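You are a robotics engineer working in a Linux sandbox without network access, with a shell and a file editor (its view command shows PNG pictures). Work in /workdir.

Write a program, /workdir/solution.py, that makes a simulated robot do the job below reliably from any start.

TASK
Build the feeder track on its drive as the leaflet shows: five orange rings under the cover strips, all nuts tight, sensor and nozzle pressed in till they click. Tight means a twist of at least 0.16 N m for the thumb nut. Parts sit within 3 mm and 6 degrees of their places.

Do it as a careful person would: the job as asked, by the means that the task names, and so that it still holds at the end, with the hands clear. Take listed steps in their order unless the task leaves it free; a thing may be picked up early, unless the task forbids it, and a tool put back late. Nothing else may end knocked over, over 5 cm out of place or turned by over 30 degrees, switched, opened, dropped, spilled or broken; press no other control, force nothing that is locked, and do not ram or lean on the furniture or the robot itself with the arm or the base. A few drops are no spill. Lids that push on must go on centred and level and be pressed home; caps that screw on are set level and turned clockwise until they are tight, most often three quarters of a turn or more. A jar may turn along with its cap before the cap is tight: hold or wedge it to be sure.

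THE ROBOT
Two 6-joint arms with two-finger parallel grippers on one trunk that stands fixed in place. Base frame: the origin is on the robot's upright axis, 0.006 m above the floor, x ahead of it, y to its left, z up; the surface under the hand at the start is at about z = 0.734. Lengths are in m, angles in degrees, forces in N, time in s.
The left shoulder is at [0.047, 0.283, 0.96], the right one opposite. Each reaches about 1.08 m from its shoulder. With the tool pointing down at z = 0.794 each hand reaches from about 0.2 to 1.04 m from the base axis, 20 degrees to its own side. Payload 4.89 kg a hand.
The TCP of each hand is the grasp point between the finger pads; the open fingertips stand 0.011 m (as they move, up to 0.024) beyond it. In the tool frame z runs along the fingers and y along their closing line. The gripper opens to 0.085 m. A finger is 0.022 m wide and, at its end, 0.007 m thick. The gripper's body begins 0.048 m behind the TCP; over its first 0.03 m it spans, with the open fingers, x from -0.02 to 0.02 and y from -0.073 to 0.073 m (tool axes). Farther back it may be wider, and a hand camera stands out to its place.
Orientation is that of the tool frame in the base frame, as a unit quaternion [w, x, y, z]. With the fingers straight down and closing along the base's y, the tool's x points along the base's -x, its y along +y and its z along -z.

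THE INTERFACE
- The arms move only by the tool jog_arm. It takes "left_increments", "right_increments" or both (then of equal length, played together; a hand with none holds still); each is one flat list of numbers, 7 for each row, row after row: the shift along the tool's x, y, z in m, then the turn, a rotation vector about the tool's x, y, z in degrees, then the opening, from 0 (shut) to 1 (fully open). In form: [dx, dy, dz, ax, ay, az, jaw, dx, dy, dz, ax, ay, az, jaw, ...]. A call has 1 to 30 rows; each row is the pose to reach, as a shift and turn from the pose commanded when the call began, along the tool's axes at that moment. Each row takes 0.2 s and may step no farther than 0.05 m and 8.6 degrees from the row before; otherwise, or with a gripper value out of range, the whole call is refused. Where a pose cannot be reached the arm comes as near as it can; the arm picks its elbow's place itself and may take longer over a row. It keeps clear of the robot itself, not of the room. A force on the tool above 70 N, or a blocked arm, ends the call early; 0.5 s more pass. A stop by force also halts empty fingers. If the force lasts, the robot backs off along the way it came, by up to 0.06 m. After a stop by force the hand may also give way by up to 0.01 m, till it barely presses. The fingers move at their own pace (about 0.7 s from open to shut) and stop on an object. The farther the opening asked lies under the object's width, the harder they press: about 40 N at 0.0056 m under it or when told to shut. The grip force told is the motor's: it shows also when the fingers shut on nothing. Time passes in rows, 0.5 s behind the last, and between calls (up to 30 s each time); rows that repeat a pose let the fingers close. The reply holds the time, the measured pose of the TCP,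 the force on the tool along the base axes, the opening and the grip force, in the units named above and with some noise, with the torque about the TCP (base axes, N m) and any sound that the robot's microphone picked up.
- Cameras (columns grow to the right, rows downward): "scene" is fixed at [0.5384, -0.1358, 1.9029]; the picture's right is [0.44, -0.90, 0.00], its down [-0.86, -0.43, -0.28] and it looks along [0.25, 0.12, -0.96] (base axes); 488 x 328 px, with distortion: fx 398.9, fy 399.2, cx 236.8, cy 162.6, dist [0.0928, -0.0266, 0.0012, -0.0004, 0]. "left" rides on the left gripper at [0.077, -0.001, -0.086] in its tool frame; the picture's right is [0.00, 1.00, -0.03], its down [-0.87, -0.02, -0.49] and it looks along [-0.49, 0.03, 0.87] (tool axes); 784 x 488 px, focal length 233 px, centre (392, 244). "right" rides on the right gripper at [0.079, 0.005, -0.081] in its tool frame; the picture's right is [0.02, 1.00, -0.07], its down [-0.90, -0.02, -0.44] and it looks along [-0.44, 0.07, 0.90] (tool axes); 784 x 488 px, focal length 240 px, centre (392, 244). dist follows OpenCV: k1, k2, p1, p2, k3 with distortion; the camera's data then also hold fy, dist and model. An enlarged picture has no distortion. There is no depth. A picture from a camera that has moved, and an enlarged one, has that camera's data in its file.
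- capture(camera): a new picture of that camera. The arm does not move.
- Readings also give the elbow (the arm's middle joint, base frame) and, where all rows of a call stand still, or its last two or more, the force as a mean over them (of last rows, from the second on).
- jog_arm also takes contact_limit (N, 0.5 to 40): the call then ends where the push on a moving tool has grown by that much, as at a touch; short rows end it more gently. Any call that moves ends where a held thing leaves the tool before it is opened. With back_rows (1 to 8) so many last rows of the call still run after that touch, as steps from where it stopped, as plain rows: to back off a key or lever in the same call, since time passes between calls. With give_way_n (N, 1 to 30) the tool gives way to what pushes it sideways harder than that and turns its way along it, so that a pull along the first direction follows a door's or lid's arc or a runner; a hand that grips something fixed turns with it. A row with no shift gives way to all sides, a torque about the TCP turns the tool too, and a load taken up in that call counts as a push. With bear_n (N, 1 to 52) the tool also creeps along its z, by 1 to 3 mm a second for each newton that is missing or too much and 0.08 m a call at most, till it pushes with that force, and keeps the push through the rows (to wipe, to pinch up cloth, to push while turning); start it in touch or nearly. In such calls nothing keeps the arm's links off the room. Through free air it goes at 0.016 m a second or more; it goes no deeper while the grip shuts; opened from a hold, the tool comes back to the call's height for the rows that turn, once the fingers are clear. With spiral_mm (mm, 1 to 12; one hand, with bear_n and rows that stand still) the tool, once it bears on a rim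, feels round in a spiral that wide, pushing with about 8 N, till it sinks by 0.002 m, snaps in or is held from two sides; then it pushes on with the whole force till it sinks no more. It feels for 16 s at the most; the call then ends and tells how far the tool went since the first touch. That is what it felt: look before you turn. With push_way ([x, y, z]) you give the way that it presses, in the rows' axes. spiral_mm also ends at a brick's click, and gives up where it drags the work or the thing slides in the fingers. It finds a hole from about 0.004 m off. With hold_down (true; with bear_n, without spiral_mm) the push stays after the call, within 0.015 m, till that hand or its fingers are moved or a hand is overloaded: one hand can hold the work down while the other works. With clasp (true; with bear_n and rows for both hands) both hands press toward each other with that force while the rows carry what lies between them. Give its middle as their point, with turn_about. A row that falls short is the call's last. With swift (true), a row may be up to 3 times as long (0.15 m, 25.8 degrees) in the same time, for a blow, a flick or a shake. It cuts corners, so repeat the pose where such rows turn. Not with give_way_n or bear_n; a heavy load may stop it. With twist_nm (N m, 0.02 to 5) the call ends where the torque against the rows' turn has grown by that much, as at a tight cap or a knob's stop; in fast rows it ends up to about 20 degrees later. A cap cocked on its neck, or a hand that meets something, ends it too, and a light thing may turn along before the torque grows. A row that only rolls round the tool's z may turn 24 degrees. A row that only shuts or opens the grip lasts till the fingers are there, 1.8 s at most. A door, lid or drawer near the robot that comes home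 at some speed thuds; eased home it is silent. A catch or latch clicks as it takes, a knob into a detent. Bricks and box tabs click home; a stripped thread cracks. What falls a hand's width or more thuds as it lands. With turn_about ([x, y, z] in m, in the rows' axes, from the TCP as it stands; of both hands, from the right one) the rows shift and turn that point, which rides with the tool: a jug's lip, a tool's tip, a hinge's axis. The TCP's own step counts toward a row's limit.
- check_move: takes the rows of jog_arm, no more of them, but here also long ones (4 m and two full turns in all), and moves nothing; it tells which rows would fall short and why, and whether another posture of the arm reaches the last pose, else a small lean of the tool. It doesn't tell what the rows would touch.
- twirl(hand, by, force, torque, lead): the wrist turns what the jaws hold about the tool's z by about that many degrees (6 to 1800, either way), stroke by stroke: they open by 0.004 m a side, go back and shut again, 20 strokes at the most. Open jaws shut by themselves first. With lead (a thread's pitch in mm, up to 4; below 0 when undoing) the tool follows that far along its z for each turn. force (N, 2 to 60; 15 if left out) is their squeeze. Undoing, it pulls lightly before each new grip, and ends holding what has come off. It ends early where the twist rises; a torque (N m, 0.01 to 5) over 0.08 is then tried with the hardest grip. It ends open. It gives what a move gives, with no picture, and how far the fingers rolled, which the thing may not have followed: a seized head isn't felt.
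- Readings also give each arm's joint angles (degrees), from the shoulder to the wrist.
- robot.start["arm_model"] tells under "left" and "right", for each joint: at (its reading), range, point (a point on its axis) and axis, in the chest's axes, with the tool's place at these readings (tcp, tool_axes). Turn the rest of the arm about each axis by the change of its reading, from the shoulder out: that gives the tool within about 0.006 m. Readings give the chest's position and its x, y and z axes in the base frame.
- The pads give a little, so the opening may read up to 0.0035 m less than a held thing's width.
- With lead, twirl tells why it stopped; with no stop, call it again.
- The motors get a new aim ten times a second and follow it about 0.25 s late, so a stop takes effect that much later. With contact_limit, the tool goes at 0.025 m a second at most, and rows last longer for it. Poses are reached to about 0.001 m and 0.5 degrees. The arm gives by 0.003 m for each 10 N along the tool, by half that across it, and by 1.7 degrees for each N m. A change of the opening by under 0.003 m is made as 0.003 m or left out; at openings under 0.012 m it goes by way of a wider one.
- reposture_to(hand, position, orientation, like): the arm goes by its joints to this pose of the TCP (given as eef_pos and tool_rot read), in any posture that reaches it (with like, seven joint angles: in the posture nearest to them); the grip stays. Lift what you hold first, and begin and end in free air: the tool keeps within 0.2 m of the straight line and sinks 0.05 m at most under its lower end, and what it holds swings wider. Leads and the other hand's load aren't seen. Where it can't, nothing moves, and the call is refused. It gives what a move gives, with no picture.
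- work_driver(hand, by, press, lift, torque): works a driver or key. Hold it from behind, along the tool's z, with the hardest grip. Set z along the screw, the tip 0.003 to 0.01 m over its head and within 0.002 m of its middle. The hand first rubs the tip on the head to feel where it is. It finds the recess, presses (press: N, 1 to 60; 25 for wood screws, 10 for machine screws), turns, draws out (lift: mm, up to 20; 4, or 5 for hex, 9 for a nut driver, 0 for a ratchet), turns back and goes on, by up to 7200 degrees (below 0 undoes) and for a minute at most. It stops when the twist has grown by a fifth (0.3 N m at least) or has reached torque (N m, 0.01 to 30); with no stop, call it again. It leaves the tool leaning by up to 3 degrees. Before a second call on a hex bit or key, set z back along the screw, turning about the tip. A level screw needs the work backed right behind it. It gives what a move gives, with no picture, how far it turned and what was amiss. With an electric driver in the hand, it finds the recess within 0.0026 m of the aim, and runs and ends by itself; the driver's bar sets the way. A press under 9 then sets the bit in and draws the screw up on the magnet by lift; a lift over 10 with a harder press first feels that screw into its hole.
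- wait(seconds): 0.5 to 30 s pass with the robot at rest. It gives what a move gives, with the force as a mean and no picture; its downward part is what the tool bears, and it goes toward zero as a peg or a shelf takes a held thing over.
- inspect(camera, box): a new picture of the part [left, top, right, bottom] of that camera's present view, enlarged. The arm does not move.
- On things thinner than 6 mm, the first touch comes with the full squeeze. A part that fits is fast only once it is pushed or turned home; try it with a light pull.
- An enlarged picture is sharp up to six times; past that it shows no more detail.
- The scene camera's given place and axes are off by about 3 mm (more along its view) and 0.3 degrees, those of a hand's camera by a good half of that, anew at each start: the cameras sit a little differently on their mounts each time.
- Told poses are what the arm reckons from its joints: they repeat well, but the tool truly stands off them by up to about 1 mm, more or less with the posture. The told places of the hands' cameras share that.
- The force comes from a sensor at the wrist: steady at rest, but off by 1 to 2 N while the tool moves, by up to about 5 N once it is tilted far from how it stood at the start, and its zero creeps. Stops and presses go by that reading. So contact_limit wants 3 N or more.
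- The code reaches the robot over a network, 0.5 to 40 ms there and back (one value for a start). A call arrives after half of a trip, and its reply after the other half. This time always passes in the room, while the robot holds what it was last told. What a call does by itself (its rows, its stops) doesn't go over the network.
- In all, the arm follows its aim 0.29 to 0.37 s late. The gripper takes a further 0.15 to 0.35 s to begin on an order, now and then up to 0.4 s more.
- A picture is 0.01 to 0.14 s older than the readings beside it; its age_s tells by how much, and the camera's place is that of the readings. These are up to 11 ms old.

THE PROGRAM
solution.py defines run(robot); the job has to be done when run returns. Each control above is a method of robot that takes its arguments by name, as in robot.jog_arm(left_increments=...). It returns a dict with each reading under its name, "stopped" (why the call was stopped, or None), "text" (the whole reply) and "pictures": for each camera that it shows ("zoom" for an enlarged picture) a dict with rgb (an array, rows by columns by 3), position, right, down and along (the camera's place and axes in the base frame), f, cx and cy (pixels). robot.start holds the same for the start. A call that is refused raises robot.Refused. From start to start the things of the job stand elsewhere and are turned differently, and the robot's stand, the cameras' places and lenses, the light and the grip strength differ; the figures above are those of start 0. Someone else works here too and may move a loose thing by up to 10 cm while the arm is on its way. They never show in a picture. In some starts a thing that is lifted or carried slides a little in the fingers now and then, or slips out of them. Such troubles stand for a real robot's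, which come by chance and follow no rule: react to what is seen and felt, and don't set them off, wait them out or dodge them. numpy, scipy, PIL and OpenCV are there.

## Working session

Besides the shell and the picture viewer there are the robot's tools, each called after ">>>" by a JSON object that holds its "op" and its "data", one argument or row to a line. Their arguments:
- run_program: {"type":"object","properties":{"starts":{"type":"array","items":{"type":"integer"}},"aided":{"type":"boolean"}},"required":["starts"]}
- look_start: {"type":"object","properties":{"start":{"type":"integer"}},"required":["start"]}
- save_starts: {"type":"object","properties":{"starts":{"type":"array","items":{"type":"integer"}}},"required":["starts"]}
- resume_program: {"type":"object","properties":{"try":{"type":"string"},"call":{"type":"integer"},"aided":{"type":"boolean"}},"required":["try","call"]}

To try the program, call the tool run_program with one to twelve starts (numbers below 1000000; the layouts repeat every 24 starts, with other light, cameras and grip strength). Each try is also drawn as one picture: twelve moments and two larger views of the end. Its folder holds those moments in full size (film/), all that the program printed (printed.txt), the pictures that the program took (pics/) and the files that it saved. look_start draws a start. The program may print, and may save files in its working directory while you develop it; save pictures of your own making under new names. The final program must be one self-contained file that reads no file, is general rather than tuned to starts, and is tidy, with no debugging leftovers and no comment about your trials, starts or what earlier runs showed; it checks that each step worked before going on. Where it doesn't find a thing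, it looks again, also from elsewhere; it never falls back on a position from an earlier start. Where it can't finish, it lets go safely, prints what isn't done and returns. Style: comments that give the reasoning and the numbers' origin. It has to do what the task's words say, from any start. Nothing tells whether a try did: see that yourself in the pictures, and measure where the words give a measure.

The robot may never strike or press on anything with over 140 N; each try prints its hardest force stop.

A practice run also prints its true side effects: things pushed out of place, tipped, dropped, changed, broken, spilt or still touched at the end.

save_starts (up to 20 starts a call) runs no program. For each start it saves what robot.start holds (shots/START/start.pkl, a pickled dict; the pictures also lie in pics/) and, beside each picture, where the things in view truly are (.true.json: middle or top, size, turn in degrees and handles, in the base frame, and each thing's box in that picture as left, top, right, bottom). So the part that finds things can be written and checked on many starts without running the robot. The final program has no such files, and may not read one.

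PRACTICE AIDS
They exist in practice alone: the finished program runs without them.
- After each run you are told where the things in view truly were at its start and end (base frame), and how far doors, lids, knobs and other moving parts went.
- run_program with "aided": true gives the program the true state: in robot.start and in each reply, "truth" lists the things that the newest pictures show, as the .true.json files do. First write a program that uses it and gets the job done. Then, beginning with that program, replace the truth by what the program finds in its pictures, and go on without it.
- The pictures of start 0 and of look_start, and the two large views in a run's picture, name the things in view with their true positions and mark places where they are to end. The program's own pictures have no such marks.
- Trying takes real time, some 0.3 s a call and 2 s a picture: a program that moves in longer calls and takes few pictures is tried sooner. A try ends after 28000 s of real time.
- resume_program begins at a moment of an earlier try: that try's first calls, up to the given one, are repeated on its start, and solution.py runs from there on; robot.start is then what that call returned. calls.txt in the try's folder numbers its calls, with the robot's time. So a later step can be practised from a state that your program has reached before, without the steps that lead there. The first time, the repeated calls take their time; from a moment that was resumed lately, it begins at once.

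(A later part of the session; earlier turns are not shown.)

>>> {"op": "run_program", "data": {
  "starts": [48,49,50,51,52,53,55,57],
  "aided": true
}}

```text
start 48: the program ran to its end; ended at 1820 s after 903 calls; force stops 0; side effects: none; picture: runs/023_start48/film.png
truly, at the start (base frame, m): track bed middle [0.96, 0.258, 0.752], turned -88.0 degrees; guide rail middle [0.886, 0.256, 0.753], turned -88.0 degrees; cover strip middle [0.789, 0.253, 0.757], turned -88.0 degrees; guide rail middle [0.838, 0.254, 0.753], turned -88.0 degrees; cover strip middle [0.649, 0.276, 0.742], turned -113.0 degrees; stop block middle [0.771, -0.056, 0.747], turned 13.0 degrees; air block middle [0.925, -0.053, 0.747], turned 100.0 degrees; trial ring middle [0.837, -0.162, 0.752], turned -94.0 degrees; trial ring middle [0.834, -0.212, 0.752], turned -94.0 degrees; trial ring middle [0.831, -0.262, 0.752], turned -94.0 degrees; trial ring middle [0.828, -0.312, 0.752], turned -94.0 degrees; trial ring middle [0.825, -0.361, 0.752], turned -94.0 degrees; queue sensor middle [0.79, -0.457, 0.741], turned -179.0 degrees; blast nozzle middle [0.628, -0.247, 0.741], turned -134.0 degrees; thumb nut middle [0.685, 0.121, 0.741], turned -43.0 degrees; thumb nut middle [0.63, -0.169, 0.741], turned 157.0 degrees
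truly, at the end (base frame, m): track bed middle [0.831, 0.023, 0.81], turned 89.0 degrees; guide rail middle [0.809, 0.023, 0.817], turned 89.0 degrees; cover strip middle [0.851, 0.022, 0.83], turned 89.0 degrees; guide rail middle [0.852, 0.023, 0.817], turned 89.0 degrees; cover strip middle [0.812, 0.023, 0.83], turned -91.0 degrees; stop block middle [0.83, -0.064, 0.82], turned 89.0 degrees; air block middle [0.832, 0.11, 0.82], turned 89.0 degrees; trial ring middle [0.83, -0.039, 0.817], turned -90.0 degrees; trial ring middle [0.83, -0.008, 0.817], turned -90.0 degrees; trial ring middle [0.831, 0.023, 0.817], turned -90.0 degrees; trial ring middle [0.832, 0.054, 0.817], turned -163.0 degrees; trial ring middle [0.832, 0.085, 0.817], turned 105.0 degrees; queue sensor middle [0.83, -0.064, 0.841], turned 39.0 degrees; blast nozzle middle [0.832, 0.11, 0.839], turned 59.0 degrees; thumb nut middle [0.853, 0.069, 0.832], turned -133.0 degrees; thumb nut middle [0.81, 0.069, 0.832], turned -51.0 degrees
stop block: the part does not go down into its seat
While letting go: a part slipped out of the fingers
ring 4: the part has slid too far in the fingers
The feeder track is built.

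start 49: the program ran to its end; ended at 1624 s after 775 calls; force stops 0; side effects: none; picture: runs/023_start49/film.png
truly, at the start (base frame, m): track bed middle [0.888, 0.224, 0.753], turned -106.0 degrees; guide rail middle [0.815, 0.231, 0.754], turned -103.0 degrees; cover strip middle [0.68, 0.066, 0.743], turned -163.0 degrees; guide rail middle [0.744, 0.223, 0.754], turned -77.0 degrees; cover strip middle [0.6, 0.273, 0.745], turned -120.0 degrees; stop block middle [0.709, -0.266, 0.749], turned 140.0 degrees; air block middle [0.821, -0.383, 0.749], turned 35.0 degrees; trial ring middle [0.785, -0.245, 0.752], turned 88.0 degrees; trial ring middle [0.784, -0.293, 0.752], turned 71.0 degrees; trial ring middle [0.777, -0.344, 0.752], turned -92.0 degrees; trial ring middle [0.771, -0.39, 0.752], turned 78.0 degrees; trial ring middle [0.766, -0.436, 0.752], turned -78.0 degrees; queue sensor middle [0.946, -0.061, 0.742], turned -48.0 degrees; blast nozzle middle [0.67, -0.211, 0.742], turned 96.0 degrees; thumb nut middle [0.916, -0.153, 0.742], turned -147.0 degrees; thumb nut middle [0.966, -0.335, 0.742], turned 32.0 degrees
truly, at the end (base frame, m): track bed middle [0.807, -0.037, 0.814], turned 87.0 degrees; guide rail middle [0.829, -0.038, 0.822], turned 87.0 degrees; cover strip middle [0.828, -0.038, 0.835], turned 87.0 degrees; guide rail middle [0.785, -0.036, 0.822], turned 87.0 degrees; cover strip middle [0.787, -0.036, 0.835], turned -93.0 degrees; stop block middle [0.803, -0.128, 0.824], turned 87.0 degrees; air block middle [0.812, 0.054, 0.824], turned 87.0 degrees; trial ring middle [0.804, -0.102, 0.821], turned 88.0 degrees; trial ring middle [0.806, -0.069, 0.821], turned 69.0 degrees; trial ring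 middle [0.808, -0.037, 0.821], turned -91.0 degrees; trial ring middle [0.808, -0.004, 0.821], turned 77.0 degrees; trial ring middle [0.81, 0.028, 0.821], turned -84.0 degrees; queue sensor middle [0.803, -0.128, 0.846], turned 26.0 degrees; blast nozzle middle [0.812, 0.054, 0.844], turned 47.0 degrees; thumb nut middle [0.827, -0.087, 0.837], turned 127.0 degrees; thumb nut middle [0.782, -0.084, 0.837], turned -52.0 degrees
sensor: the part was not where it had been
The feeder track is built.

start 50: the program ran to its end; ended at 1764 s after 823 calls; force stops 1, the hardest at 70 N; side effects: none; picture: runs/023_start50/film.png
truly, at the start (base frame, m): track bed middle [0.814, 0.282, 0.75], turned 95.0 degrees; guide rail middle [0.751, 0.3, 0.75], turned 91.0 degrees; cover strip middle [0.621, 0.361, 0.751], turned 124.0 degrees; guide rail middle [0.709, 0.315, 0.75], turned 95.0 degrees; cover strip middle [0.655, 0.037, 0.741], turned 103.0 degrees; stop block middle [0.756, -0.168, 0.747], turned -75.0 degrees; air block middle [1.015, -0.341, 0.747], turned -143.0 degrees; trial ring middle [0.793, -0.252, 0.749], turned -75.0 degrees; trial ring middle [0.806, -0.298, 0.749], turned 105.0 degrees; trial ring middle [0.818, -0.345, 0.749], turned 105.0 degrees; trial ring middle [0.839, -0.388, 0.749], turned 118.0 degrees; trial ring middle [0.844, -0.438, 0.749], turned 105.0 degrees; queue sensor middle [0.761, -0.466, 0.74], turned 176.0 degrees; blast nozzle middle [0.899, -0.399, 0.74], turned 164.0 degrees; thumb nut middle [0.981, -0.093, 0.74], turned -158.0 degrees; thumb nut middle [0.711, -0.457, 0.74], turned -52.0 degrees
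truly, at the end (base frame, m): track bed middle [0.836, -0.015, 0.819], turned 95.0 degrees; guide rail middle [0.861, -0.013, 0.828], turned 95.0 degrees; cover strip middle [0.814, -0.017, 0.842], turned -85.0 degrees; guide rail middle [0.811, -0.017, 0.828], turned -85.0 degrees; cover strip middle [0.858, -0.013, 0.842], turned 95.0 degrees; stop block middle [0.844, -0.115, 0.83], turned -85.0 degrees; air block middle [0.828, 0.085, 0.83], turned -85.0 degrees; trial ring middle [0.842, -0.086, 0.827], turned -69.0 degrees; trial ring middle [0.838, -0.049, 0.827], turned 109.0 degrees; trial ring middle [0.836, -0.013, 0.827], turned 109.0 degrees; trial ring middle [0.833, 0.022, 0.827], turned 125.0 degrees; trial ring middle [0.83, 0.057, 0.827], turned 110.0 degrees; queue sensor middle [0.844, -0.115, 0.855], turned 175.0 degrees; blast nozzle middle [0.828, 0.085, 0.852], turned 104.0 degrees; thumb nut middle [0.865, -0.067, 0.845], turned -125.0 degrees; thumb nut middle [0.807, 0.036, 0.845], turned -81.0 degrees
sensor: a part slipped out of the fingers
The feeder track is built.

start 51: the program ran to its end; ended at 923 s after 490 calls; force stops 1, the hardest at 285 N; side effects: none; picture: runs/023_start51/film.png
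truly, at the start (base frame, m): track bed middle [0.992, 0.073, 0.765], turned -96.0 degrees; guide rail middle [0.921, 0.08, 0.766], turned -96.0 degrees; cover strip middle [0.925, -0.169, 0.755], turned 84.0 degrees; guide rail middle [0.875, 0.085, 0.766], turned -96.0 degrees; cover strip middle [0.762, -0.154, 0.755], turned 116.0 degrees; stop block middle [0.729, -0.648, 0.761], turned 123.0 degrees; air block middle [0.962, -0.269, 0.761], turned -16.0 degrees; trial ring middle [0.833, -0.348, 0.763], turned -102.0 degrees; trial ring middle [0.823, -0.393, 0.763], turned -102.0 degrees; trial ring middle [0.813, -0.439, 0.763], turned -102.0 degrees; trial ring middle [0.804, -0.484, 0.763], turned -102.0 degrees; trial ring middle [0.794, -0.529, 0.763], turned -102.0 degrees; queue sensor middle [0.636, -0.364, 0.754], turned 171.0 degrees; blast nozzle middle [0.758, -0.358, 0.754], turned 118.0 degrees; thumb nut middle [1.01, -0.243, 0.755], turned -54.0 degrees; thumb nut middle [0.666, -0.317, 0.755], turned 99.0 degrees
truly, at the end (base frame, m): track bed middle [0.854, -0.201, 0.825], turned -103.0 degrees; guide rail middle [0.876, -0.206, 0.834], turned 77.0 degrees; cover strip middle [0.921, -0.172, 0.755], turned 80.0 degrees; guide rail middle [0.832, -0.196, 0.834], turned 77.0 degrees; cover strip middle [0.873, -0.205, 0.847], turned 77.0 degrees; stop block middle [0.833, -0.289, 0.836], turned -103.0 degrees; air block middle [0.875, -0.113, 0.836], turned 77.0 degrees; trial ring middle [0.84, -0.263, 0.833], turned -113.0 degrees; trial ring middle [0.847, -0.232, 0.833], turned -114.0 degrees; trial ring middle [0.854, -0.201, 0.833], turned -114.0 degrees; trial ring middle [0.861, -0.169, 0.833], turned -114.0 degrees; trial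 ring middle [0.868, -0.139, 0.833], turned -113.0 degrees; queue sensor middle [0.636, -0.364, 0.754], turned 171.0 degrees; blast nozzle middle [0.758, -0.358, 0.754], turned 118.0 degrees; thumb nut middle [1.01, -0.243, 0.755], turned -54.0 degrees; thumb nut middle [0.666, -0.317, 0.755], turned 99.0 degrees
cover strip 1: the fingers did not get hold of the part
cover strip 2: the fingers did not get hold of the part
cover strip 2: the fingers did not get hold of the part
cover strip 2: the fingers did not get hold of the part
cover strip 2: the part has been moved
cover strip 2: no hand can get at the part
cover strip 2: the part has been moved
cover strip 2: the right camera cannot get a view of [ 0.92 -0.17  0.77]
cover strip 2: the right camera cannot get a view of [ 0.92 -0.17  0.77]
Given up, as too many tries have failed. Not done: cover strip 2, thumb nut 1, thumb nut 2, thumb nut 3, thumb nut 4, nozzle, sensor

start 52: the program ran to its end; ended at 281 s after 125 calls; force stops 0; side effects: none; picture: runs/023_start52/film.png
truly, at the start (base frame, m): track bed middle [1.008, 0.333, 0.754], turned 93.0 degrees; guide rail middle [0.946, 0.292, 0.755], turned 99.0 degrees; cover strip middle [0.68, 0.098, 0.746], turned 81.0 degrees; guide rail middle [0.9, 0.298, 0.755], turned 102.0 degrees; cover strip middle [0.743, 0.295, 0.754], turned 166.0 degrees; stop block middle [0.655, -0.369, 0.753], turned -103.0 degrees; air block middle [0.932, -0.107, 0.753], turned 124.0 degrees; trial ring middle [0.772, -0.278, 0.754], turned 92.0 degrees; trial ring middle [0.767, -0.333, 0.754], turned 92.0 degrees; trial ring middle [0.778, -0.38, 0.754], turned 85.0 degrees; trial ring middle [0.763, -0.425, 0.754], turned 91.0 degrees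; trial ring middle [0.782, -0.476, 0.754], turned 82.0 degrees; queue sensor middle [0.606, -0.516, 0.745], turned -139.0 degrees; blast nozzle middle [0.597, -0.365, 0.745], turned 117.0 degrees; thumb nut middle [0.647, -0.232, 0.746], turned -98.0 degrees; thumb nut middle [0.73, 0.071, 0.746], turned -17.0 degrees
truly, at the end (base frame, m): track bed middle [1.042, 0.335, 0.754], turned 94.0 degrees; guide rail middle [0.947, 0.292, 0.755], turned 99.0 degrees; cover strip middle [0.68, 0.098, 0.746], turned 81.0 degrees; guide rail middle [0.9, 0.298, 0.755], turned 102.0 degrees; cover strip middle [0.743, 0.295, 0.754], turned 166.0 degrees; stop block middle [0.655, -0.369, 0.753], turned -103.0 degrees; air block middle [0.932, -0.107, 0.753], turned 124.0 degrees; trial ring middle [0.772, -0.278, 0.754], turned 92.0 degrees; trial ring middle [0.767, -0.333, 0.754], turned 92.0 degrees; trial ring middle [0.778, -0.38, 0.754], turned 85.0 degrees; trial ring middle [0.763, -0.425, 0.754], turned 91.0 degrees; trial ring middle [0.782, -0.476, 0.754], turned 82.0 degrees; queue sensor middle [0.606, -0.516, 0.745], turned -139.0 degrees; blast nozzle middle [0.597, -0.365, 0.745], turned 117.0 degrees; thumb nut middle [0.647, -0.232, 0.746], turned -98.0 degrees; thumb nut middle [0.73, 0.071, 0.746], turned -17.0 degrees
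bed: the fingers did not get hold of the part
bed: the part was not where it had been
bed: no hand can get at the part
bed: no hand can get at the part
bed: no hand can get at the part
bed: no hand can get at the part
bed: no hand can get at the part
bed: no hand can get at the part
Given up, as too many tries have failed. Not done: bed, rail 1, rail 2, stop block, ring 1, ring 2, ring 3, ring 4, ring 5, air block, cover strip 1, cover strip 2, thumb nut 1, thumb nut 2, thumb nut 3, thumb nut 4, nozzle, sensor

start 53: the program ran to its end; ended at 1905 s after 918 calls; force stops 0; side effects: none; picture: runs/023_start53/film.png
truly, at the start (base frame, m): track bed middle [0.874, 0.381, 0.766], turned 107.0 degrees; guide rail middle [0.808, 0.373, 0.767], turned -69.0 degrees; cover strip middle [0.702, 0.355, 0.771], turned -69.0 degrees; guide rail middle [0.757, 0.362, 0.767], turned 98.0 degrees; cover strip middle [0.662, 0.277, 0.769], turned -33.0 degrees; stop block middle [0.693, -0.039, 0.762], turned 171.0 degrees; air block middle [0.857, -0.153, 0.762], turned -19.0 degrees; trial ring middle [0.785, -0.176, 0.765], turned -78.0 degrees; trial ring middle [0.773, -0.227, 0.765], turned -70.0 degrees; trial ring middle [0.771, -0.278, 0.765], turned -95.0 degrees; trial ring middle [0.772, -0.331, 0.765], turned 103.0 degrees; trial ring middle [0.771, -0.384, 0.765], turned 111.0 degrees; queue sensor middle [0.988, -0.061, 0.756], turned 57.0 degrees; blast nozzle middle [0.696, -0.202, 0.756], turned 3.0 degrees; thumb nut middle [0.842, -0.319, 0.756], turned 50.0 degrees; thumb nut middle [0.977, -0.271, 0.756], turned -94.0 degrees
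truly, at the end (base frame, m): track bed middle [0.823, 0.045, 0.825], turned -91.0 degrees; guide rail middle [0.802, 0.046, 0.833], turned 89.0 degrees; cover strip middle [0.804, 0.046, 0.846], turned -91.0 degrees; guide rail middle [0.845, 0.045, 0.833], turned -91.0 degrees; cover strip middle [0.843, 0.045, 0.846], turned 88.0 degrees; stop block middle [0.822, -0.042, 0.835], turned 89.0 degrees; air block middle [0.825, 0.133, 0.835], turned -91.0 degrees; trial ring middle [0.822, -0.017, 0.832], turned -83.0 degrees; trial ring middle [0.823, 0.015, 0.832], turned -71.0 degrees; trial ring middle [0.823, 0.046, 0.832], turned -91.0 degrees; trial ring middle [0.824, 0.077, 0.832], turned -54.0 degrees; trial ring middle [0.825, 0.108, 0.832], turned -84.0 degrees; queue sensor middle [0.822, -0.042, 0.857], turned 29.0 degrees; blast nozzle middle [0.825, 0.133, 0.855], turned 70.0 degrees; thumb nut middle [0.803, 0.092, 0.848], turned 70.0 degrees; thumb nut middle [0.846, 0.092, 0.848], turned 5.0 degrees
stop block: the part was not where it had been
stop block: the part does not go down into its seat
The feeder track is built.

start 55: the program ran to its end; ended at 1049 s after 557 calls; force stops 0; side effects: none; picture: runs/023_start55/film.png
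truly, at the start (base frame, m): track bed middle [0.961, 0.266, 0.757], turned 99.0 degrees; guide rail middle [0.88, 0.262, 0.758], turned 83.0 degrees; cover strip middle [0.761, 0.026, 0.748], turned 77.0 degrees; guide rail middle [0.813, 0.279, 0.758], turned 73.0 degrees; cover strip middle [0.75, 0.358, 0.757], turned 112.0 degrees; stop block middle [0.845, -0.555, 0.754], turned 96.0 degrees; air block middle [0.764, -0.12, 0.754], turned -33.0 degrees; trial ring middle [0.858, -0.241, 0.757], turned 90.0 degrees; trial ring middle [0.854, -0.287, 0.757], turned 107.0 degrees; trial ring middle [0.846, -0.336, 0.757], turned 80.0 degrees; trial ring middle [0.841, -0.391, 0.757], turned 75.0 degrees; trial ring middle [0.84, -0.436, 0.757], turned 90.0 degrees; queue sensor middle [0.96, -0.047, 0.747], turned 60.0 degrees; blast nozzle middle [0.656, -0.175, 0.747], turned 98.0 degrees; thumb nut middle [0.722, -0.417, 0.748], turned 49.0 degrees; thumb nut middle [0.779, -0.344, 0.748], turned -26.0 degrees
truly, at the end (base frame, m): track bed middle [0.843, -0.065, 0.817], turned 92.0 degrees; guide rail middle [0.866, -0.064, 0.825], turned -88.0 degrees; cover strip middle [0.761, 0.026, 0.748], turned 77.0 degrees; guide rail middle [0.822, -0.066, 0.825], turned -89.0 degrees; cover strip middle [0.863, -0.064, 0.837], turned 92.0 degrees; stop block middle [0.846, -0.153, 0.827], turned 92.0 degrees; air block middle [0.841, 0.023, 0.827], turned -88.0 degrees; trial ring middle [0.845, -0.127, 0.824], turned 91.0 degrees; trial ring middle [0.845, -0.096, 0.824], turned 107.0 degrees; trial ring middle [0.843, -0.065, 0.824], turned 85.0 degrees; trial ring middle [0.842, -0.033, 0.824], turned 79.0 degrees; trial ring middle [0.842, -0.002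, 0.824], turned 92.0 degrees; queue sensor middle [0.96, -0.047, 0.747], turned 60.0 degrees; blast nozzle middle [0.656, -0.175, 0.747], turned 98.0 degrees; thumb nut middle [0.722, -0.417, 0.748], turned 49.0 degrees; thumb nut middle [0.779, -0.344, 0.748], turned -26.0 degrees
stop block: a part slipped out of the fingers
air block: a part slipped out of the fingers
cover strip 1: the fingers did not get hold of the part
cover strip 2: the fingers did not get hold of the part
cover strip 2: the fingers did not get hold of the part
cover strip 2: the fingers did not get hold of the part
cover strip 2: the fingers did not get hold of the part
cover strip 2: the fingers did not get hold of the part
cover strip 2: the fingers did not get hold of the part
cover strip 2: the fingers did not get hold of the part
cover strip 2: the fingers did not get hold of the part
Given up, as too many tries have failed. Not done: cover strip 2, thumb nut 1, thumb nut 2, thumb nut 3, thumb nut 4, nozzle, sensor

start 57: the program ran to its end; ended at 1766 s after 810 calls; force stops 0; side effects: none; picture: runs/023_start57/film.png
truly, at the start (base frame, m): track bed middle [0.902, 0.236, 0.754], turned 66.0 degrees; guide rail middle [0.832, 0.234, 0.754], turned 71.0 degrees; cover strip middle [0.718, 0.071, 0.745], turned 5.0 degrees; guide rail middle [0.784, 0.241, 0.754], turned -98.0 degrees; cover strip middle [0.743, 0.264, 0.759], turned -108.0 degrees; stop block middle [0.746, -0.468, 0.751], turned 138.0 degrees; air block middle [0.629, -0.2, 0.751], turned 18.0 degrees; trial ring middle [0.845, -0.256, 0.752], turned 80.0 degrees; trial ring middle [0.836, -0.304, 0.752], turned 80.0 degrees; trial ring middle [0.837, -0.353, 0.752], turned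 94.0 degrees; trial ring middle [0.819, -0.4, 0.752], turned 80.0 degrees; trial ring middle [0.802, -0.447, 0.752], turned 87.0 degrees; queue sensor middle [0.678, -0.169, 0.744], turned -175.0 degrees; blast nozzle middle [0.71, -0.382, 0.744], turned -65.0 degrees; thumb nut middle [0.961, 0.003, 0.744], turned 158.0 degrees; thumb nut middle [0.968, -0.11, 0.744], turned 38.0 degrees
truly, at the end (base frame, m): track bed middle [0.849, -0.029, 0.821], turned -96.0 degrees; guide rail middle [0.873, -0.031, 0.83], turned -96.0 degrees; cover strip middle [0.871, -0.03, 0.844], turned 83.0 degrees; guide rail middle [0.825, -0.026, 0.83], turned 84.0 degrees; cover strip middle [0.828, -0.026, 0.844], turned -96.0 degrees; stop block middle [0.838, -0.127, 0.833], turned -96.0 degrees; air block middle [0.86, 0.07, 0.833], turned 84.0 degrees; trial ring middle [0.842, -0.099, 0.829], turned 76.0 degrees; trial ring middle [0.845, -0.063, 0.829], turned 77.0 degrees; trial ring middle [0.848, -0.028, 0.829], turned 84.0 degrees; trial ring middle [0.853, 0.006, 0.829], turned 75.0 degrees; trial ring middle [0.856, 0.042, 0.829], turned -121.0 degrees; queue sensor middle [0.838, -0.127, 0.857], turned 24.0 degrees; blast nozzle middle [0.86, 0.07, 0.855], turned 74.0 degrees; thumb nut middle [0.831, 0.027, 0.847], turned -117.0 degrees; thumb nut middle [0.879, 0.021, 0.847], turned 171.0 degrees
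thumb nut 2: the fingers did not get hold of the part
The feeder track is built.
```

```bash
cd /workdir; sort -n /tmp/mem.log | tail -1; grep -h -o "stopped in row [0-9]* ([a-z]* hand): [^;]*" runs/023_*/replies.txt | sed 's/.*hand): //; s/[0-9.]\+/N/g' | sort | uniq -c; grep -n "above\|blocked\|overload\|70 N" runs/023_start5[01]/replies.txt | cut -c1-700
```

```text
2976
    278 the force on the tool changed by as much as was asked
      2 the force on the tool passed its limit at N N (the readings are from after the stop)
      5 the held thing left the tool
     26 the torque grew by the amount asked
runs/023_start50/replies.txt:574:758 jog_arm {'bear_n': 40, 'push_way': [0.010172899276293746, 0.0007342092496361464, 0.9999479851757752]} | time: 1635.8; left_eef_pos: [0.8292, 0.0845, 0.8978]; left_tool_rot: [0.002, 0.125, 0.992, 0.001]; left_contact_force: [-0.7, 0.6, 3.7]; left_mean force: [-1.92, 0.5, 28.79]; left_moment: [0.04, 0.2, 0.02]; left_grip_width: 0.0; left_finger_force: 29.6; left joints allow a turn about the tool's z of: [170.0, -170.0]; heard: snap; stops so far: 1, the hardest at 70 N; stopped in row 3 (left hand): the force on the tool passed its limit at 70 N (the readings are from after the stop); the commanded pose is now the measured one
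runs/023_start50/replies.txt:575:759 jog_arm {} | time: 1637.4; left_eef_pos: [0.8292, 0.0843, 0.9233]; left_tool_rot: [0.003, 0.126, 0.992, 0.0]; left_contact_force: [0.4, -0.4, -0.5]; left_moment: [0.05, 0.08, 0.0]; left_grip_width: 0.0; left_finger_force: 29.5; left joints allow a turn about the tool's z of: [170.0, -170.0]; stops so far: 1, the hardest at 70 N
runs/023_start50/replies.txt:576:760 jog_arm {} | time: 1639.4; left_eef_pos: [0.8917, 0.1469, 0.9097]; left_tool_rot: [0.003, 0.125, 0.992, 0.001]; left_contact_force: [0.6, -0.7, 0.0]; left_moment: [0.08, 0.1, 0.0]; left_grip_width: 0.0; left_finger_force: 29.5; left joints allow a turn about the tool's z of: [170.0, -180.0]; stops so far: 1, the hardest at 70 N
runs/023_start50/replies.txt:577:762 jog_arm {} | time: 1641.7; left_eef_pos: [0.8567, 0.0112, 0.9099]; left_tool_rot: [-0.001, 0.126, 0.992, -0.002]; left_contact_force: [0.1, 0.5, -0.5]; left_moment: [-0.1, 0.04, 0.0]; left_grip_width: 0.0; left_finger_force: 29.4; left joints allow a turn about the tool's z of: [180.0, -170.0]; stops so far: 1, the hardest at 70 N
runs/023_start50/replies.txt:578:764 jog_arm {} | time: 1648.0; left_eef_pos: [0.4504, 0.5003, 1.0313]; left_tool_rot: [0.001, 0.001, 1.0, 0.002]; left_contact_force: [1.0, 0.1, 0.0]; left_moment: [-0.04, 0.16, 0.0]; left_grip_width: 0.0; left_finger_force: 29.7; left joints allow a turn about the tool's z of: [140.0, -200.0]; stops so far: 1, the hardest at 70 N
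runs/023_start50/replies.txt:579:765 jog_arm {} | time: 1651.8; right_eef_pos: [0.8167, -0.3836, 0.7935]; right_tool_rot: [0.0, 0.001, 1.0, 0.001]; right_contact_force: [0.1, 0.5, -1.1]; right_moment: [-0.07, 0.0, 0.01]; right_grip_width: 0.0223; right_finger_force: 0.1; right joints allow a turn about the tool's z of: [180.0, -160.0]; stops so far: 1, the hardest at 70 N
runs/023_start50/replies.txt:580:767 jog_arm {} | time: 1654.1; right_eef_pos: [0.7811, -0.5188, 0.7936]; right_tool_rot: [0.001, 0.001, 1.0, 0.001]; right_contact_force: [0.6, 0.6, -0.3]; right_moment: [-0.07, 0.09, 0.0]; right_grip_width: 0.0223; right_finger_force: 0.0; right joints allow a turn about the tool's z of: [190.0, -150.0]; stops so far: 1, the hardest at 70 N
runs/023_start50/replies.txt:581:769 jog_arm {} | time: 1664.6; right_eef_pos: [0.7631, -0.4453, 0.7872]; right_tool_rot: [-0.333, -0.611, 0.648, -0.311]; right_contact_force: [1.0, 0.9, 1.1]; right_moment: [0.09, 0.08, -0.11]; right_grip_width: 0.0223; right_finger_force: 0.0; right joints allow a turn about the tool's z of: [250.0, -90.0]; stops so far: 1, the hardest at 70 N
runs/023_start50/replies.txt:582:771 jog_arm {} | time: 1666.5; right_eef_pos: [0.7632, -0.4453, 0.7758]; right_tool_rot: [-0.332, -0.611, 0.648, -0.311]; right_contact_force: [1.2, 1.1, 0.7]; right_moment: [0.02, 0.09, -0.12]; right_grip_width: 0.0223; right_finger_force: 0.0; right joints allow a turn about the tool's z of: [250.0, -90.0]; stops so far: 1, the hardest at 70 N
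runs/023_start50/replies.txt:583:772 jog_arm {'contact_limit': 4} | time: 1669.0; right_eef_pos: [0.7633, -0.4454, 0.7539]; right_tool_rot: [-0.332, -0.611, 0.648, -0.311]; right_contact_force: [0.8, 1.0, 1.4]; right_moment: [0.08, 0.07, -0.08]; right_grip_width: 0.0223; right_finger_force: 0.0; right joints allow a turn about the tool's z of: [250.0, -90.0]; stops so far: 1, the hardest at 70 N
runs/023_start50/replies.txt:584:773 jog_arm {} | time: 1670.5; right_eef_pos: [0.7634, -0.4453, 0.754]; right_tool_rot: [-0.333, -0.61, 0.648, -0.311]; right_contact_force: [1.2, 0.9, 1.5]; right_mean force: [1.12, 0.77, 1.43]; right_moment: [0.08, 0.09, -0.09]; right_grip_width: 0.0148; right_finger_force: 39.8; right joints allow a turn about the tool's z of: [250.0, -90.0]; stops so far: 1, the hardest at 70 N
runs/023_start50/replies.txt:585:774 jog_arm {} | time: 1672.4; right_eef_pos: [0.7632, -0.4452, 0.7743]; right_tool_rot: [-0.332, -0.611, 0.648, -0.311]; right_contact_force: [1.6, 1.3, -0.1]; right_moment: [-0.04, 0.13, -0.19]; right_grip_width: 0.0148; right_finger_force: 40.3; right joints allow a turn about the tool's z of: [250.0, -90.0]; stops so far: 1, the hardest at 70 N
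runs/023_start50/replies.txt:586:775 jog_arm {} | time: 1675.0; right_eef_pos: [0.8005, -0.2912, 0.8466]; right_tool_rot: [0.092, -0.4, 0.874, -0.259]; right_contact_force: [-0.4, 0.2, -1.5]; right_moment: [-0.08, -0.13, 0.03]; right_grip_width: 0.0; right_finger_force: 28.3; right joints allow a turn about the tool's z of: [220.0, -130.0]; stops so far: 1, the hardest at 70 N; stopped in row 10 (right hand): the held thing left the tool; the commanded pose is now the measured one
runs/023_start50/replies.txt:587:776 jog_arm {} | time: 1677.0; right_eef_pos: [0.7864, -0.2799, 0.8758]; right_tool_rot: [0.092, -0.4, 0.874, -0.259]; right_contact_force: [-0.1, -0.7, -1.3]; right_moment: [0.03, -0.07, 0.03]; right_grip_width: 0.0; right_finger_force: 28.9; right joints allow a turn about the tool's z of: [220.0, -130.0]; stops so far: 1, the hardest at 70 N
runs/023_start50/replies.txt:588:777 jog_arm {} | time: 1679.8; right_eef_pos: [0.8814, -0.1651, 0.9943]; right_tool_rot: [0.0, -0.636, 0.772, 0.001]; right_contact_force: [0.3, 0.1, -0.6]; right_moment: [-0.02, 0.04, 0.0]; right_grip_width: 0.0; right_finger_force: 28.8; right joints allow a turn about the tool's z of: [240.0, -100.0]; stops so far: 1, the hardest at 70 N
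runs/023_start50/replies.txt:589:779 jog_arm {} | time: 1682.1; right_eef_pos: [0.7539, -0.165, 0.9942]; right_tool_rot: [-0.001, -0.636, 0.772, 0.001]; right_contact_force: [0.4, -0.1, -0.2]; right_moment: [0.03, 0.07, 0.01]; right_grip_width: 0.0; right_finger_force: 28.4; right joints allow a turn about the tool's z of: [240.0, -100.0]; stops so far: 1, the hardest at 70 N
runs/023_start50/replies.txt:590:781 jog_arm {} | time: 1684.4; right_eef_pos: [0.7551, -0.2927, 0.9945]; right_tool_rot: [0.0, -0.636, 0.772, 0.001]; right_contact_force: [0.3, 0.3, -0.3]; right_moment: [-0.03, 0.05, 0.01]; right_grip_width: 0.0; right_finger_force: 28.6; right joints allow a turn about the tool's z of: [250.0, -90.0]; stops so far: 1, the hardest at 70 N
runs/023_start50/replies.txt:591:783 jog_arm {} | time: 1686.7; right_eef_pos: [0.8809, -0.2916, 0.9947]; right_tool_rot: [0.0, -0.638, 0.77, -0.001]; right_contact_force: [0.9, 0.0, -0.7]; right_moment: [0.0, 0.13, 0.01]; right_grip_width: 0.0; right_finger_force: 28.4; right joints allow a turn about the tool's z of: [250.0, -90.0]; stops so far: 1, the hardest at 70 N
runs/023_start50/replies.txt:592:785 jog_arm {} | time: 1692.0; right_eef_pos: [0.813, -0.2279, 0.7921]; right_tool_rot: [-0.001, -0.041, 0.999, -0.001]; right_contact_force: [0.0, 0.4, -0.3]; right_moment: [-0.04, 0.0, 0.0]; right_grip_width: 0.0; right_finger_force: 29.3; right joints allow a turn about the tool's z of: [170.0, -170.0]; stops so far: 1, the hardest at 70 N
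runs/023_start50/replies.txt:593:787 jog_arm {} | time: 1694.3; right_eef_pos: [0.8092, -0.3674, 0.7927]; right_tool_rot: [0.0, -0.036, 0.999, -0.001]; right_contact_force: [0.3, 1.2, -0.7]; right_moment: [-0.16, 0.05, 0.0]; right_grip_width: 0.0; right_finger_force: 28.6; right joints allow a turn about the tool's z of: [180.0, -160.0]; stops so far: 1, the hardest at 70 N
runs/023_start50/replies.txt:594:789 jog_arm {} | time: 1704.1; right_eef_pos: [0.7636, -0.2884, 0.7928]; right_tool_rot: [-0.25, -0.621, 0.635, -0.386]; right_contact_force: [0.4, 0.1, 0.7]; right_moment: [0.1, 0.05, -0.05]; right_grip_width: 0.022; right_finger_force: 0.0; right joints allow a turn about the tool's z of: [240.0, -100.0]; stops so far: 1, the hardest at 70 N
runs/023_start50/replies.txt:595:791 jog_arm {} | time: 1705.9; right_eef_pos: [0.7651, -0.2891, 0.7809]; right_tool_rot: [-0.25, -0.621, 0.635, -0.386]; right_contact_force: [0.4, 0.5, 0.2]; right_moment: [0.01, 0.04, -0.05]; right_grip_width: 0.022; right_finger_force: 0.1; right joints allow a turn about the tool's z of: [240.0, -100.0]; stops so far: 1, the hardest at 70 N
runs/023_start50/replies.txt:596:792 jog_arm {'contact_limit': 4} | time: 1708.4; right_eef_pos: [0.7693, -0.2889, 0.7592]; right_tool_rot: [-0.25, -0.621, 0.635, -0.386]; right_contact_force: [-0.1, 0.2, 0.1]; right_moment: [0.02, 0.01, 0.01]; right_grip_width: 0.022; right_finger_force: 0.1; right joints allow a turn about the tool's z of: [240.0, -100.0]; stops so far: 1, the hardest at 70 N
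runs/023_start50/replies.txt:597:793 jog_arm {} | time: 1709.9; right_eef_pos: [0.7694, -0.2889, 0.7593]; right_tool_rot: [-0.251, -0.623, 0.634, -0.383]; right_contact_force: [0.3, 0.5, 0.5]; right_mean force: [0.21, 0.47, 0.37]; right_moment: [0.05, 0.04, -0.03]; right_grip_width: 0.0148; right_finger_force: 39.8; right joints allow a turn about the tool's z of: [240.0, -100.0]; stops so far: 1, the hardest at 70 N
runs/023_start50/replies.txt:598:794 jog_arm {} | time: 1711.9; right_eef_pos: [0.7693, -0.2892, 0.7791]; right_tool_rot: [-0.251, -0.623, 0.634, -0.383]; right_contact_force: [0.3, 0.6, -0.7]; right_moment: [-0.08, 0.02, -0.06]; right_grip_width: 0.0148; right_finger_force: 39.8; right joints allow a turn about the tool's z of: [240.0, -100.0]; stops so far: 1, the hardest at 70 N
runs/023_start50/replies.txt:599:795 jog_arm {} | time: 1716.4; right_eef_pos: [0.8313, -0.1505, 0.8998]; right_tool_rot: [0.339, -0.119, 0.932, 0.042]; right_contact_force: [-1.4, -1.7, -1.4]; right_moment: [0.19, -0.24, 0.11]; right_grip_width: 0.0148; right_finger_force: 39.7; right joints allow a turn about the tool's z of: [180.0, -170.0]; stops so far: 1, the hardest at 70 N
runs/023_start50/replies.txt:600:797 jog_arm {} | time: 1718.2; right_eef_pos: [0.8148, -0.0892, 0.904]; right_tool_rot: [0.339, -0.12, 0.932, 0.043]; right_contact_force: [-1.8, -1.7, -0.8]; right_moment: [0.17, -0.25, 0.09]; right_grip_width: 0.0148; right_finger_force: 39.6; right joints allow a turn about the tool's z of: [170.0, -170.0]; stops so far: 1, the hardest at 70 N
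runs/023_start50/replies.txt:601:799 jog_arm {} | time: 1721.4; right_eef_pos: [0.8235, -0.1212, 0.9001]; right_tool_rot: [0.339, -0.116, 0.933, 0.041]; right_contact_force: [-1.4, -2.0, -1.1]; right_moment: [0.22, -0.21, 0.12]; right_grip_width: 0.0148; right_finger_force: 39.5; right joints allow a turn about the tool's z of: [170.0, -170.0]; stops so far: 1, the hardest at 70 N
runs/023_start50/replies.txt:602:801 jog_arm {} | time: 1723.8; right_eef_pos: [0.8237, -0.1211, 0.8931]; right_tool_rot: [0.335, -0.119, 0.934, 0.041]; right_contact_force: [-2.0, -1.6, -0.8]; right_moment: [0.17, -0.25, 0.08]; right_grip_width: 0.0148; right_finger_force: 39.6; right joints allow a turn about the tool's z of: [170.0, -170.0]; stops so far: 1, the hardest at 70 N
runs/023_start50/replies.txt:603:802 jog_arm {'contact_limit': 4} | time: 1725.3; right_eef_pos: [0.8237, -0.1209, 0.8904]; right_tool_rot: [0.335, -0.119, 0.934, 0.041]; right_contact_force: [-1.5, -1.5, -0.7]; right_moment: [0.16, -0.19, 0.08]; right_grip_width: 0.0148; right_finger_force: 39.9; right joints allow a turn about the tool's z of: [170.0, -170.0]; stops so far: 1, the hardest at 70 N
runs/023_start50/replies.txt:604:803 jog_arm {'contact_limit': 6} | time: 1728.1; right_eef_pos: [0.8235, -0.1204, 0.8756]; right_tool_rot: [0.339, -0.119, 0.932, 0.043]; right_contact_force: [-1.7, -1.6, 0.1]; right_moment: [0.18, -0.25, 0.1]; right_grip_width: 0.0148; right_finger_force: 40.1; right joints allow a turn about the tool's z of: [170.0, -170.0]; stops so far: 1, the hardest at 70 N; stopped in row 10 (right hand): the force on the tool changed by as much as was asked; the commanded pose now lies on the row's line, as far along as the tool got
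runs/023_start50/replies.txt:605:804 jog_arm {'contact_limit': 6} | time: 1729.7; right_eef_pos: [0.8233, -0.1204, 0.8755]; right_tool_rot: [0.342, -0.119, 0.931, 0.042]; right_contact_force: [-1.4, -2.3, 0.5]; right_moment: [0.24, -0.25, 0.16]; right_grip_width: 0.0148; right_finger_force: 39.7; right joints allow a turn about the tool's z of: [170.0, -170.0]; stops so far: 1, the hardest at 70 N; stopped in row 5 (right hand): the force on the tool changed by as much as was asked; the commanded pose now lies on the row's line, as far along as the tool got
runs/023_start50/replies.txt:606:805 jog_arm {} | time: 1731.2; right_eef_pos: [0.8233, -0.1204, 0.8755]; right_tool_rot: [0.342, -0.119, 0.931, 0.042]; right_contact_force: [-1.6, -2.0, -0.6]; right_mean force: [-1.61, -2.0, -0.29]; right_moment: [0.2, -0.22, 0.12]; right_grip_width: 0.0212; right_finger_force: 0.0; right joints allow a turn about the tool's z of: [170.0, -170.0]; stops so far: 1, the hardest at 70 N
runs/023_start50/replies.txt:607:806 jog_arm {} | time: 1733.1; right_eef_pos: [0.8233, -0.1206, 0.9096]; right_tool_rot: [0.342, -0.119, 0.931, 0.042]; right_contact_force: [-1.7, -1.8, -1.4]; right_moment: [0.21, -0.3, 0.09]; right_grip_width: 0.0212; right_finger_force: 0.0; right joints allow a turn about the tool's z of: [170.0, -170.0]; stops so far: 1, the hardest at 70 N
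runs/023_start50/replies.txt:608:807 jog_arm {} | time: 1735.8; right_eef_pos: [0.8652, -0.0303, 0.908]; right_tool_rot: [-0.002, -0.126, 0.992, 0.001]; right_contact_force: [0.2, -0.3, -0.4]; right_moment: [0.05, 0.03, 0.01]; right_grip_width: 0.0212; right_finger_force: 0.0; right joints allow a turn about the tool's z of: [170.0, -170.0]; stops so far: 1, the hardest at 70 N
runs/023_start50/replies.txt:609:809 jog_arm {} | time: 1738.1; right_eef_pos: [0.8942, -0.1671, 0.9085]; right_tool_rot: [-0.001, -0.125, 0.992, 0.001]; right_contact_force: [0.6, 0.1, -0.7]; right_moment: [0.0, 0.08, 0.02]; right_grip_width: 0.0212; right_finger_force: 0.0; right joints allow a turn about the tool's z of: [180.0, -160.0]; stops so far: 1, the hardest at 70 N
runs/023_start50/replies.txt:610:811 jog_arm {} | time: 1741.4; right_eef_pos: [0.8445, -0.1157, 0.9179]; right_tool_rot: [0.003, -0.105, 0.994, -0.001]; right_contact_force: [0.7, 0.3, -0.7]; right_moment: [-0.04, 0.1, 0.01]; right_grip_width: 0.0; right_finger_force: 30.2; right joints allow a turn about the tool's z of: [170.0, -170.0]; stops so far: 1, the hardest at 70 N
runs/023_start50/replies.txt:611:812 jog_arm {} | time: 1743.1; right_eef_pos: [0.8449, -0.1149, 0.9072]; right_tool_rot: [-0.002, -0.106, 0.994, 0.001]; right_contact_force: [0.5, 0.3, -0.2]; right_moment: [-0.04, 0.08, 0.03]; right_grip_width: 0.0; right_finger_force: 29.4; right joints allow a turn about the tool's z of: [170.0, -170.0]; stops so far: 1, the hardest at 70 N
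runs/023_start50/replies.txt:612:813 jog_arm {'contact_limit': 4} | time: 1744.7; right_eef_pos: [0.8452, -0.115, 0.9024]; right_tool_rot: [-0.002, -0.106, 0.994, 0.001]; right_contact_force: [-0.2, 0.4, 0.6]; right_moment: [-0.06, -0.02, 0.03]; right_grip_width: 0.0; right_finger_force: 30.3; right joints allow a turn about the tool's z of: [170.0, -170.0]; stops so far: 1, the hardest at 70 N; stopped in row 5 (right hand): the force on the tool changed by as much as was asked; the commanded pose now lies on the row's line, as far along as the tool got
runs/023_start50/replies.txt:613:814 jog_arm {'contact_limit': 4} | time: 1745.8; right_eef_pos: [0.8453, -0.115, 0.9024]; right_tool_rot: [-0.002, -0.106, 0.994, 0.001]; right_contact_force: [0.0, 0.5, 0.9]; right_moment: [-0.07, -0.03, 0.03]; right_grip_width: 0.0; right_finger_force: 30.0; right joints allow a turn about the tool's z of: [170.0, -170.0]; stops so far: 1, the hardest at 70 N; stopped in row 3 (right hand): the force on the tool changed by as much as was asked; the commanded pose now lies on the row's line, as far along as the tool got
runs/023_start50/replies.txt:614:815 jog_arm {'bear_n': 15, 'push_way': [-0.003766723340975525, -0.002413745137734582, 0.9999899927647687]} | time: 1748.2; right_eef_pos: [0.8454, -0.115, 0.9021]; right_tool_rot: [0.002, -0.105, 0.994, 0.001]; right_contact_force: [-0.7, 0.3, 15.3]; right_mean force: [-0.96, 0.29, 13.5]; right_moment: [-0.07, 0.04, 0.03]; right_grip_width: 0.0; right_finger_force: 29.9; right joints allow a turn about the tool's z of: [170.0, -170.0]; stops so far: 1, the hardest at 70 N
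runs/023_start50/replies.txt:615:816 jog_arm {'bear_n': 28, 'push_way': [0.0041899133790960765, -0.0015694658811329784, 0.9999899906512684]} | time: 1750.5; right_eef_pos: [0.8454, -0.1146, 0.9015]; right_tool_rot: [0.003, -0.105, 0.994, 0.0]; right_contact_force: [-5.1, -1.5, 27.9]; right_mean force: [-4.38, -1.12, 25.4]; right_moment: [-0.09, 0.2, 0.0]; right_grip_width: 0.0; right_finger_force: 29.9; right joints allow a turn about the tool's z of: [170.0, -170.0]; heard: snap; stops so far: 1, the hardest at 70 N
runs/023_start50/replies.txt:616:817 jog_arm {} | time: 1752.0; right_eef_pos: [0.8454, -0.115, 0.9063]; right_tool_rot: [-0.002, -0.105, 0.994, 0.001]; right_contact_force: [0.1, 0.3, -1.2]; right_moment: [-0.02, 0.01, 0.0]; right_grip_width: 0.0; right_finger_force: 29.0; right joints allow a turn about the tool's z of: [170.0, -170.0]; stops so far: 1, the hardest at 70 N
runs/023_start50/replies.txt:617:818 jog_arm {} | time: 1754.1; right_eef_pos: [0.8648, -0.0331, 0.9072]; right_tool_rot: [0.003, -0.105, 0.994, -0.001]; right_contact_force: [0.1, -0.1, -1.1]; right_moment: [0.03, 0.02, 0.02]; right_grip_width: 0.0; right_finger_force: 29.0; right joints allow a turn about the tool's z of: [170.0, -180.0]; stops so far: 1, the hardest at 70 N
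runs/023_start50/replies.txt:618:820 jog_arm {} | time: 1756.4; right_eef_pos: [0.8947, -0.1701, 0.9071]; right_tool_rot: [0.003, -0.105, 0.994, -0.001]; right_contact_force: [-0.2, 0.7, -0.7]; right_moment: [-0.09, -0.01, 0.01]; right_grip_width: 0.0; right_finger_force: 29.1; right joints allow a turn about the tool's z of: [180.0, -170.0]; stops so far: 1, the hardest at 70 N
runs/023_start50/replies.txt:619:822 jog_arm {} | time: 1759.4; left_eef_pos: [0.4506, 0.5001, 1.0314]; left_tool_rot: [0.001, 0.001, 1.0, 0.002]; left_contact_force: [1.3, -0.2, 0.1]; left_moment: [0.0, 0.19, 0.02]; left_grip_width: 0.0; left_finger_force: 29.2; left joints allow a turn about the tool's z of: [140.0, -200.0]; stops so far: 1, the hardest at 70 N
runs/023_start50/replies.txt:620:823 jog_arm {} | time: 1763.8; right_eef_pos: [0.4502, -0.5007, 1.032]; right_tool_rot: [-0.002, -0.001, 1.0, -0.002]; right_contact_force: [0.8, 0.9, -0.6]; right_moment: [-0.12, 0.12, 0.01]; right_grip_width: 0.0; right_finger_force: 29.8; right joints allow a turn about the tool's z of: [200.0, -140.0]; stops so far: 1, the hardest at 70 N
```

```bash
cd /workdir && dev/lg 023_start51 385 490 "examine|TROUBLE|plan|put|DROP|look_for|shove|hover|gripped|nudge" | cut -c1-170
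```

```text
395  examine air [0.9026] [0.4 -0.1 -0.8] tilt 0.5 err [0.5 -0.7 0.1] tilt 0
399  examine strip [0.9049] [0.4 0.7 -0.3] tilt 1.2 err [0.5 -0.3 0.2] tilt 0
399  plan right True 31.361 20.38 20.0051
401  hover 0.7934 err [0.5 -0.4 0.3] tilt 0
404  gripped 0.0184 0.012 0.0027 [0.7 -1.9 0.4] [-6.61 -0.15 -17.16][-0.33 0.15 -0.07]
404  TROUBLE the fingers did not get hold of the part
409  examine strip [0.8796] [0.1 0. 0.1] tilt 1.3 err [-0.3 -0.6 0.2] tilt 0
409  plan right True 0.0013 0.0 0.0051
411  hover 0.8291 err [-0.2 -0.5 0.2] tilt 0
414  gripped 0.0002 0.0029 0.0027 [0.1 -0.1 0. ] [-0.06 -0.15 -0.16][-0.06 -0.1 0.03]
431  examine strip [0.8814] [0.5 -0.4 -0.5] tilt 1.0 err [0.2 -1. -0.8] tilt 0
435  examine strip [0.9125] [-0.3 -0.5 0.6] tilt 0.8 err [0.2 -0.9 0.9] tilt 0
435  plan right True 42.1529 17.8417 15.9949
437  hover 0.8457 err [0.3 -0.8 0.7] tilt 0
440  gripped 0.0223 0.0128 0.0027 [2.4 -2.7 2.3] [5.25 -3.48 -21.38][0.45 -0.21 -0.17]
440  TROUBLE the fingers did not get hold of the part
445  examine strip [0.9177] [-0.1 0. -0.4] tilt 0.7 err [0.2 -0.8 0.4] tilt 0
445  plan right True 46.1499 17.8417 15.9949
447  hover 0.7546 err [0.3 -0.9 0.4] tilt 0
453  gripped 0.021 0.0128 0.0027 [1.3 -1.4 1.4] [-5.39 1.12 -20.25][0.05 -0.16 0.04]
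453  TROUBLE the fingers did not get hold of the part
458  examine strip [0.9139] [0.2 0.3 0.2] tilt 1.1 err [0.5 -0.6 0.7] tilt 0
458  plan right True 35.3501 20.38 19.9949
460  hover 0.8701 err [0.5 -0.5 0.7] tilt 0
466  gripped 0.0261 0.0125 0.0027 [1.1 -1.2 0.4] [6.84 6.56 -24.37][-0.93 0.24 -0.37]
466  TROUBLE the fingers did not get hold of the part
471  examine strip [0.3029, 0.5516, 0.6363] [-4.4 -4.4 -1.6] tilt 90.3 err [0.1 -1.9 -0.8] tilt 90
471  plan right False 117.4183 21.6439 30.1357
473  hover 0.2174 err [-0.2 -1.4 17.7] tilt 90
473  TROUBLE the part has been moved
478  examine strip [0.6191, 0.6191, 0.6174] [0.1 1.6 -18.4] tilt 89.0 err [-0. 0.1 -0.6] tilt 90
478  TROUBLE no hand can get at the part
483  examine strip [0.6006, 0.5769, 0.7504] [-4.1 -0.1 -6.1] tilt 107.6 err [-4.1 0. -6. ] tilt 90
483  plan right False 103.0427 31.8937 41.059
485  hover 0.3194 err [-4.3 -0.1 11.1] tilt 90
485  TROUBLE the part has been moved
486  TROUBLE the right camera cannot get a view of [0.92 -0.17 0.77]
487  TROUBLE the right camera cannot get a view of [0.92 -0.17 0.77]
```

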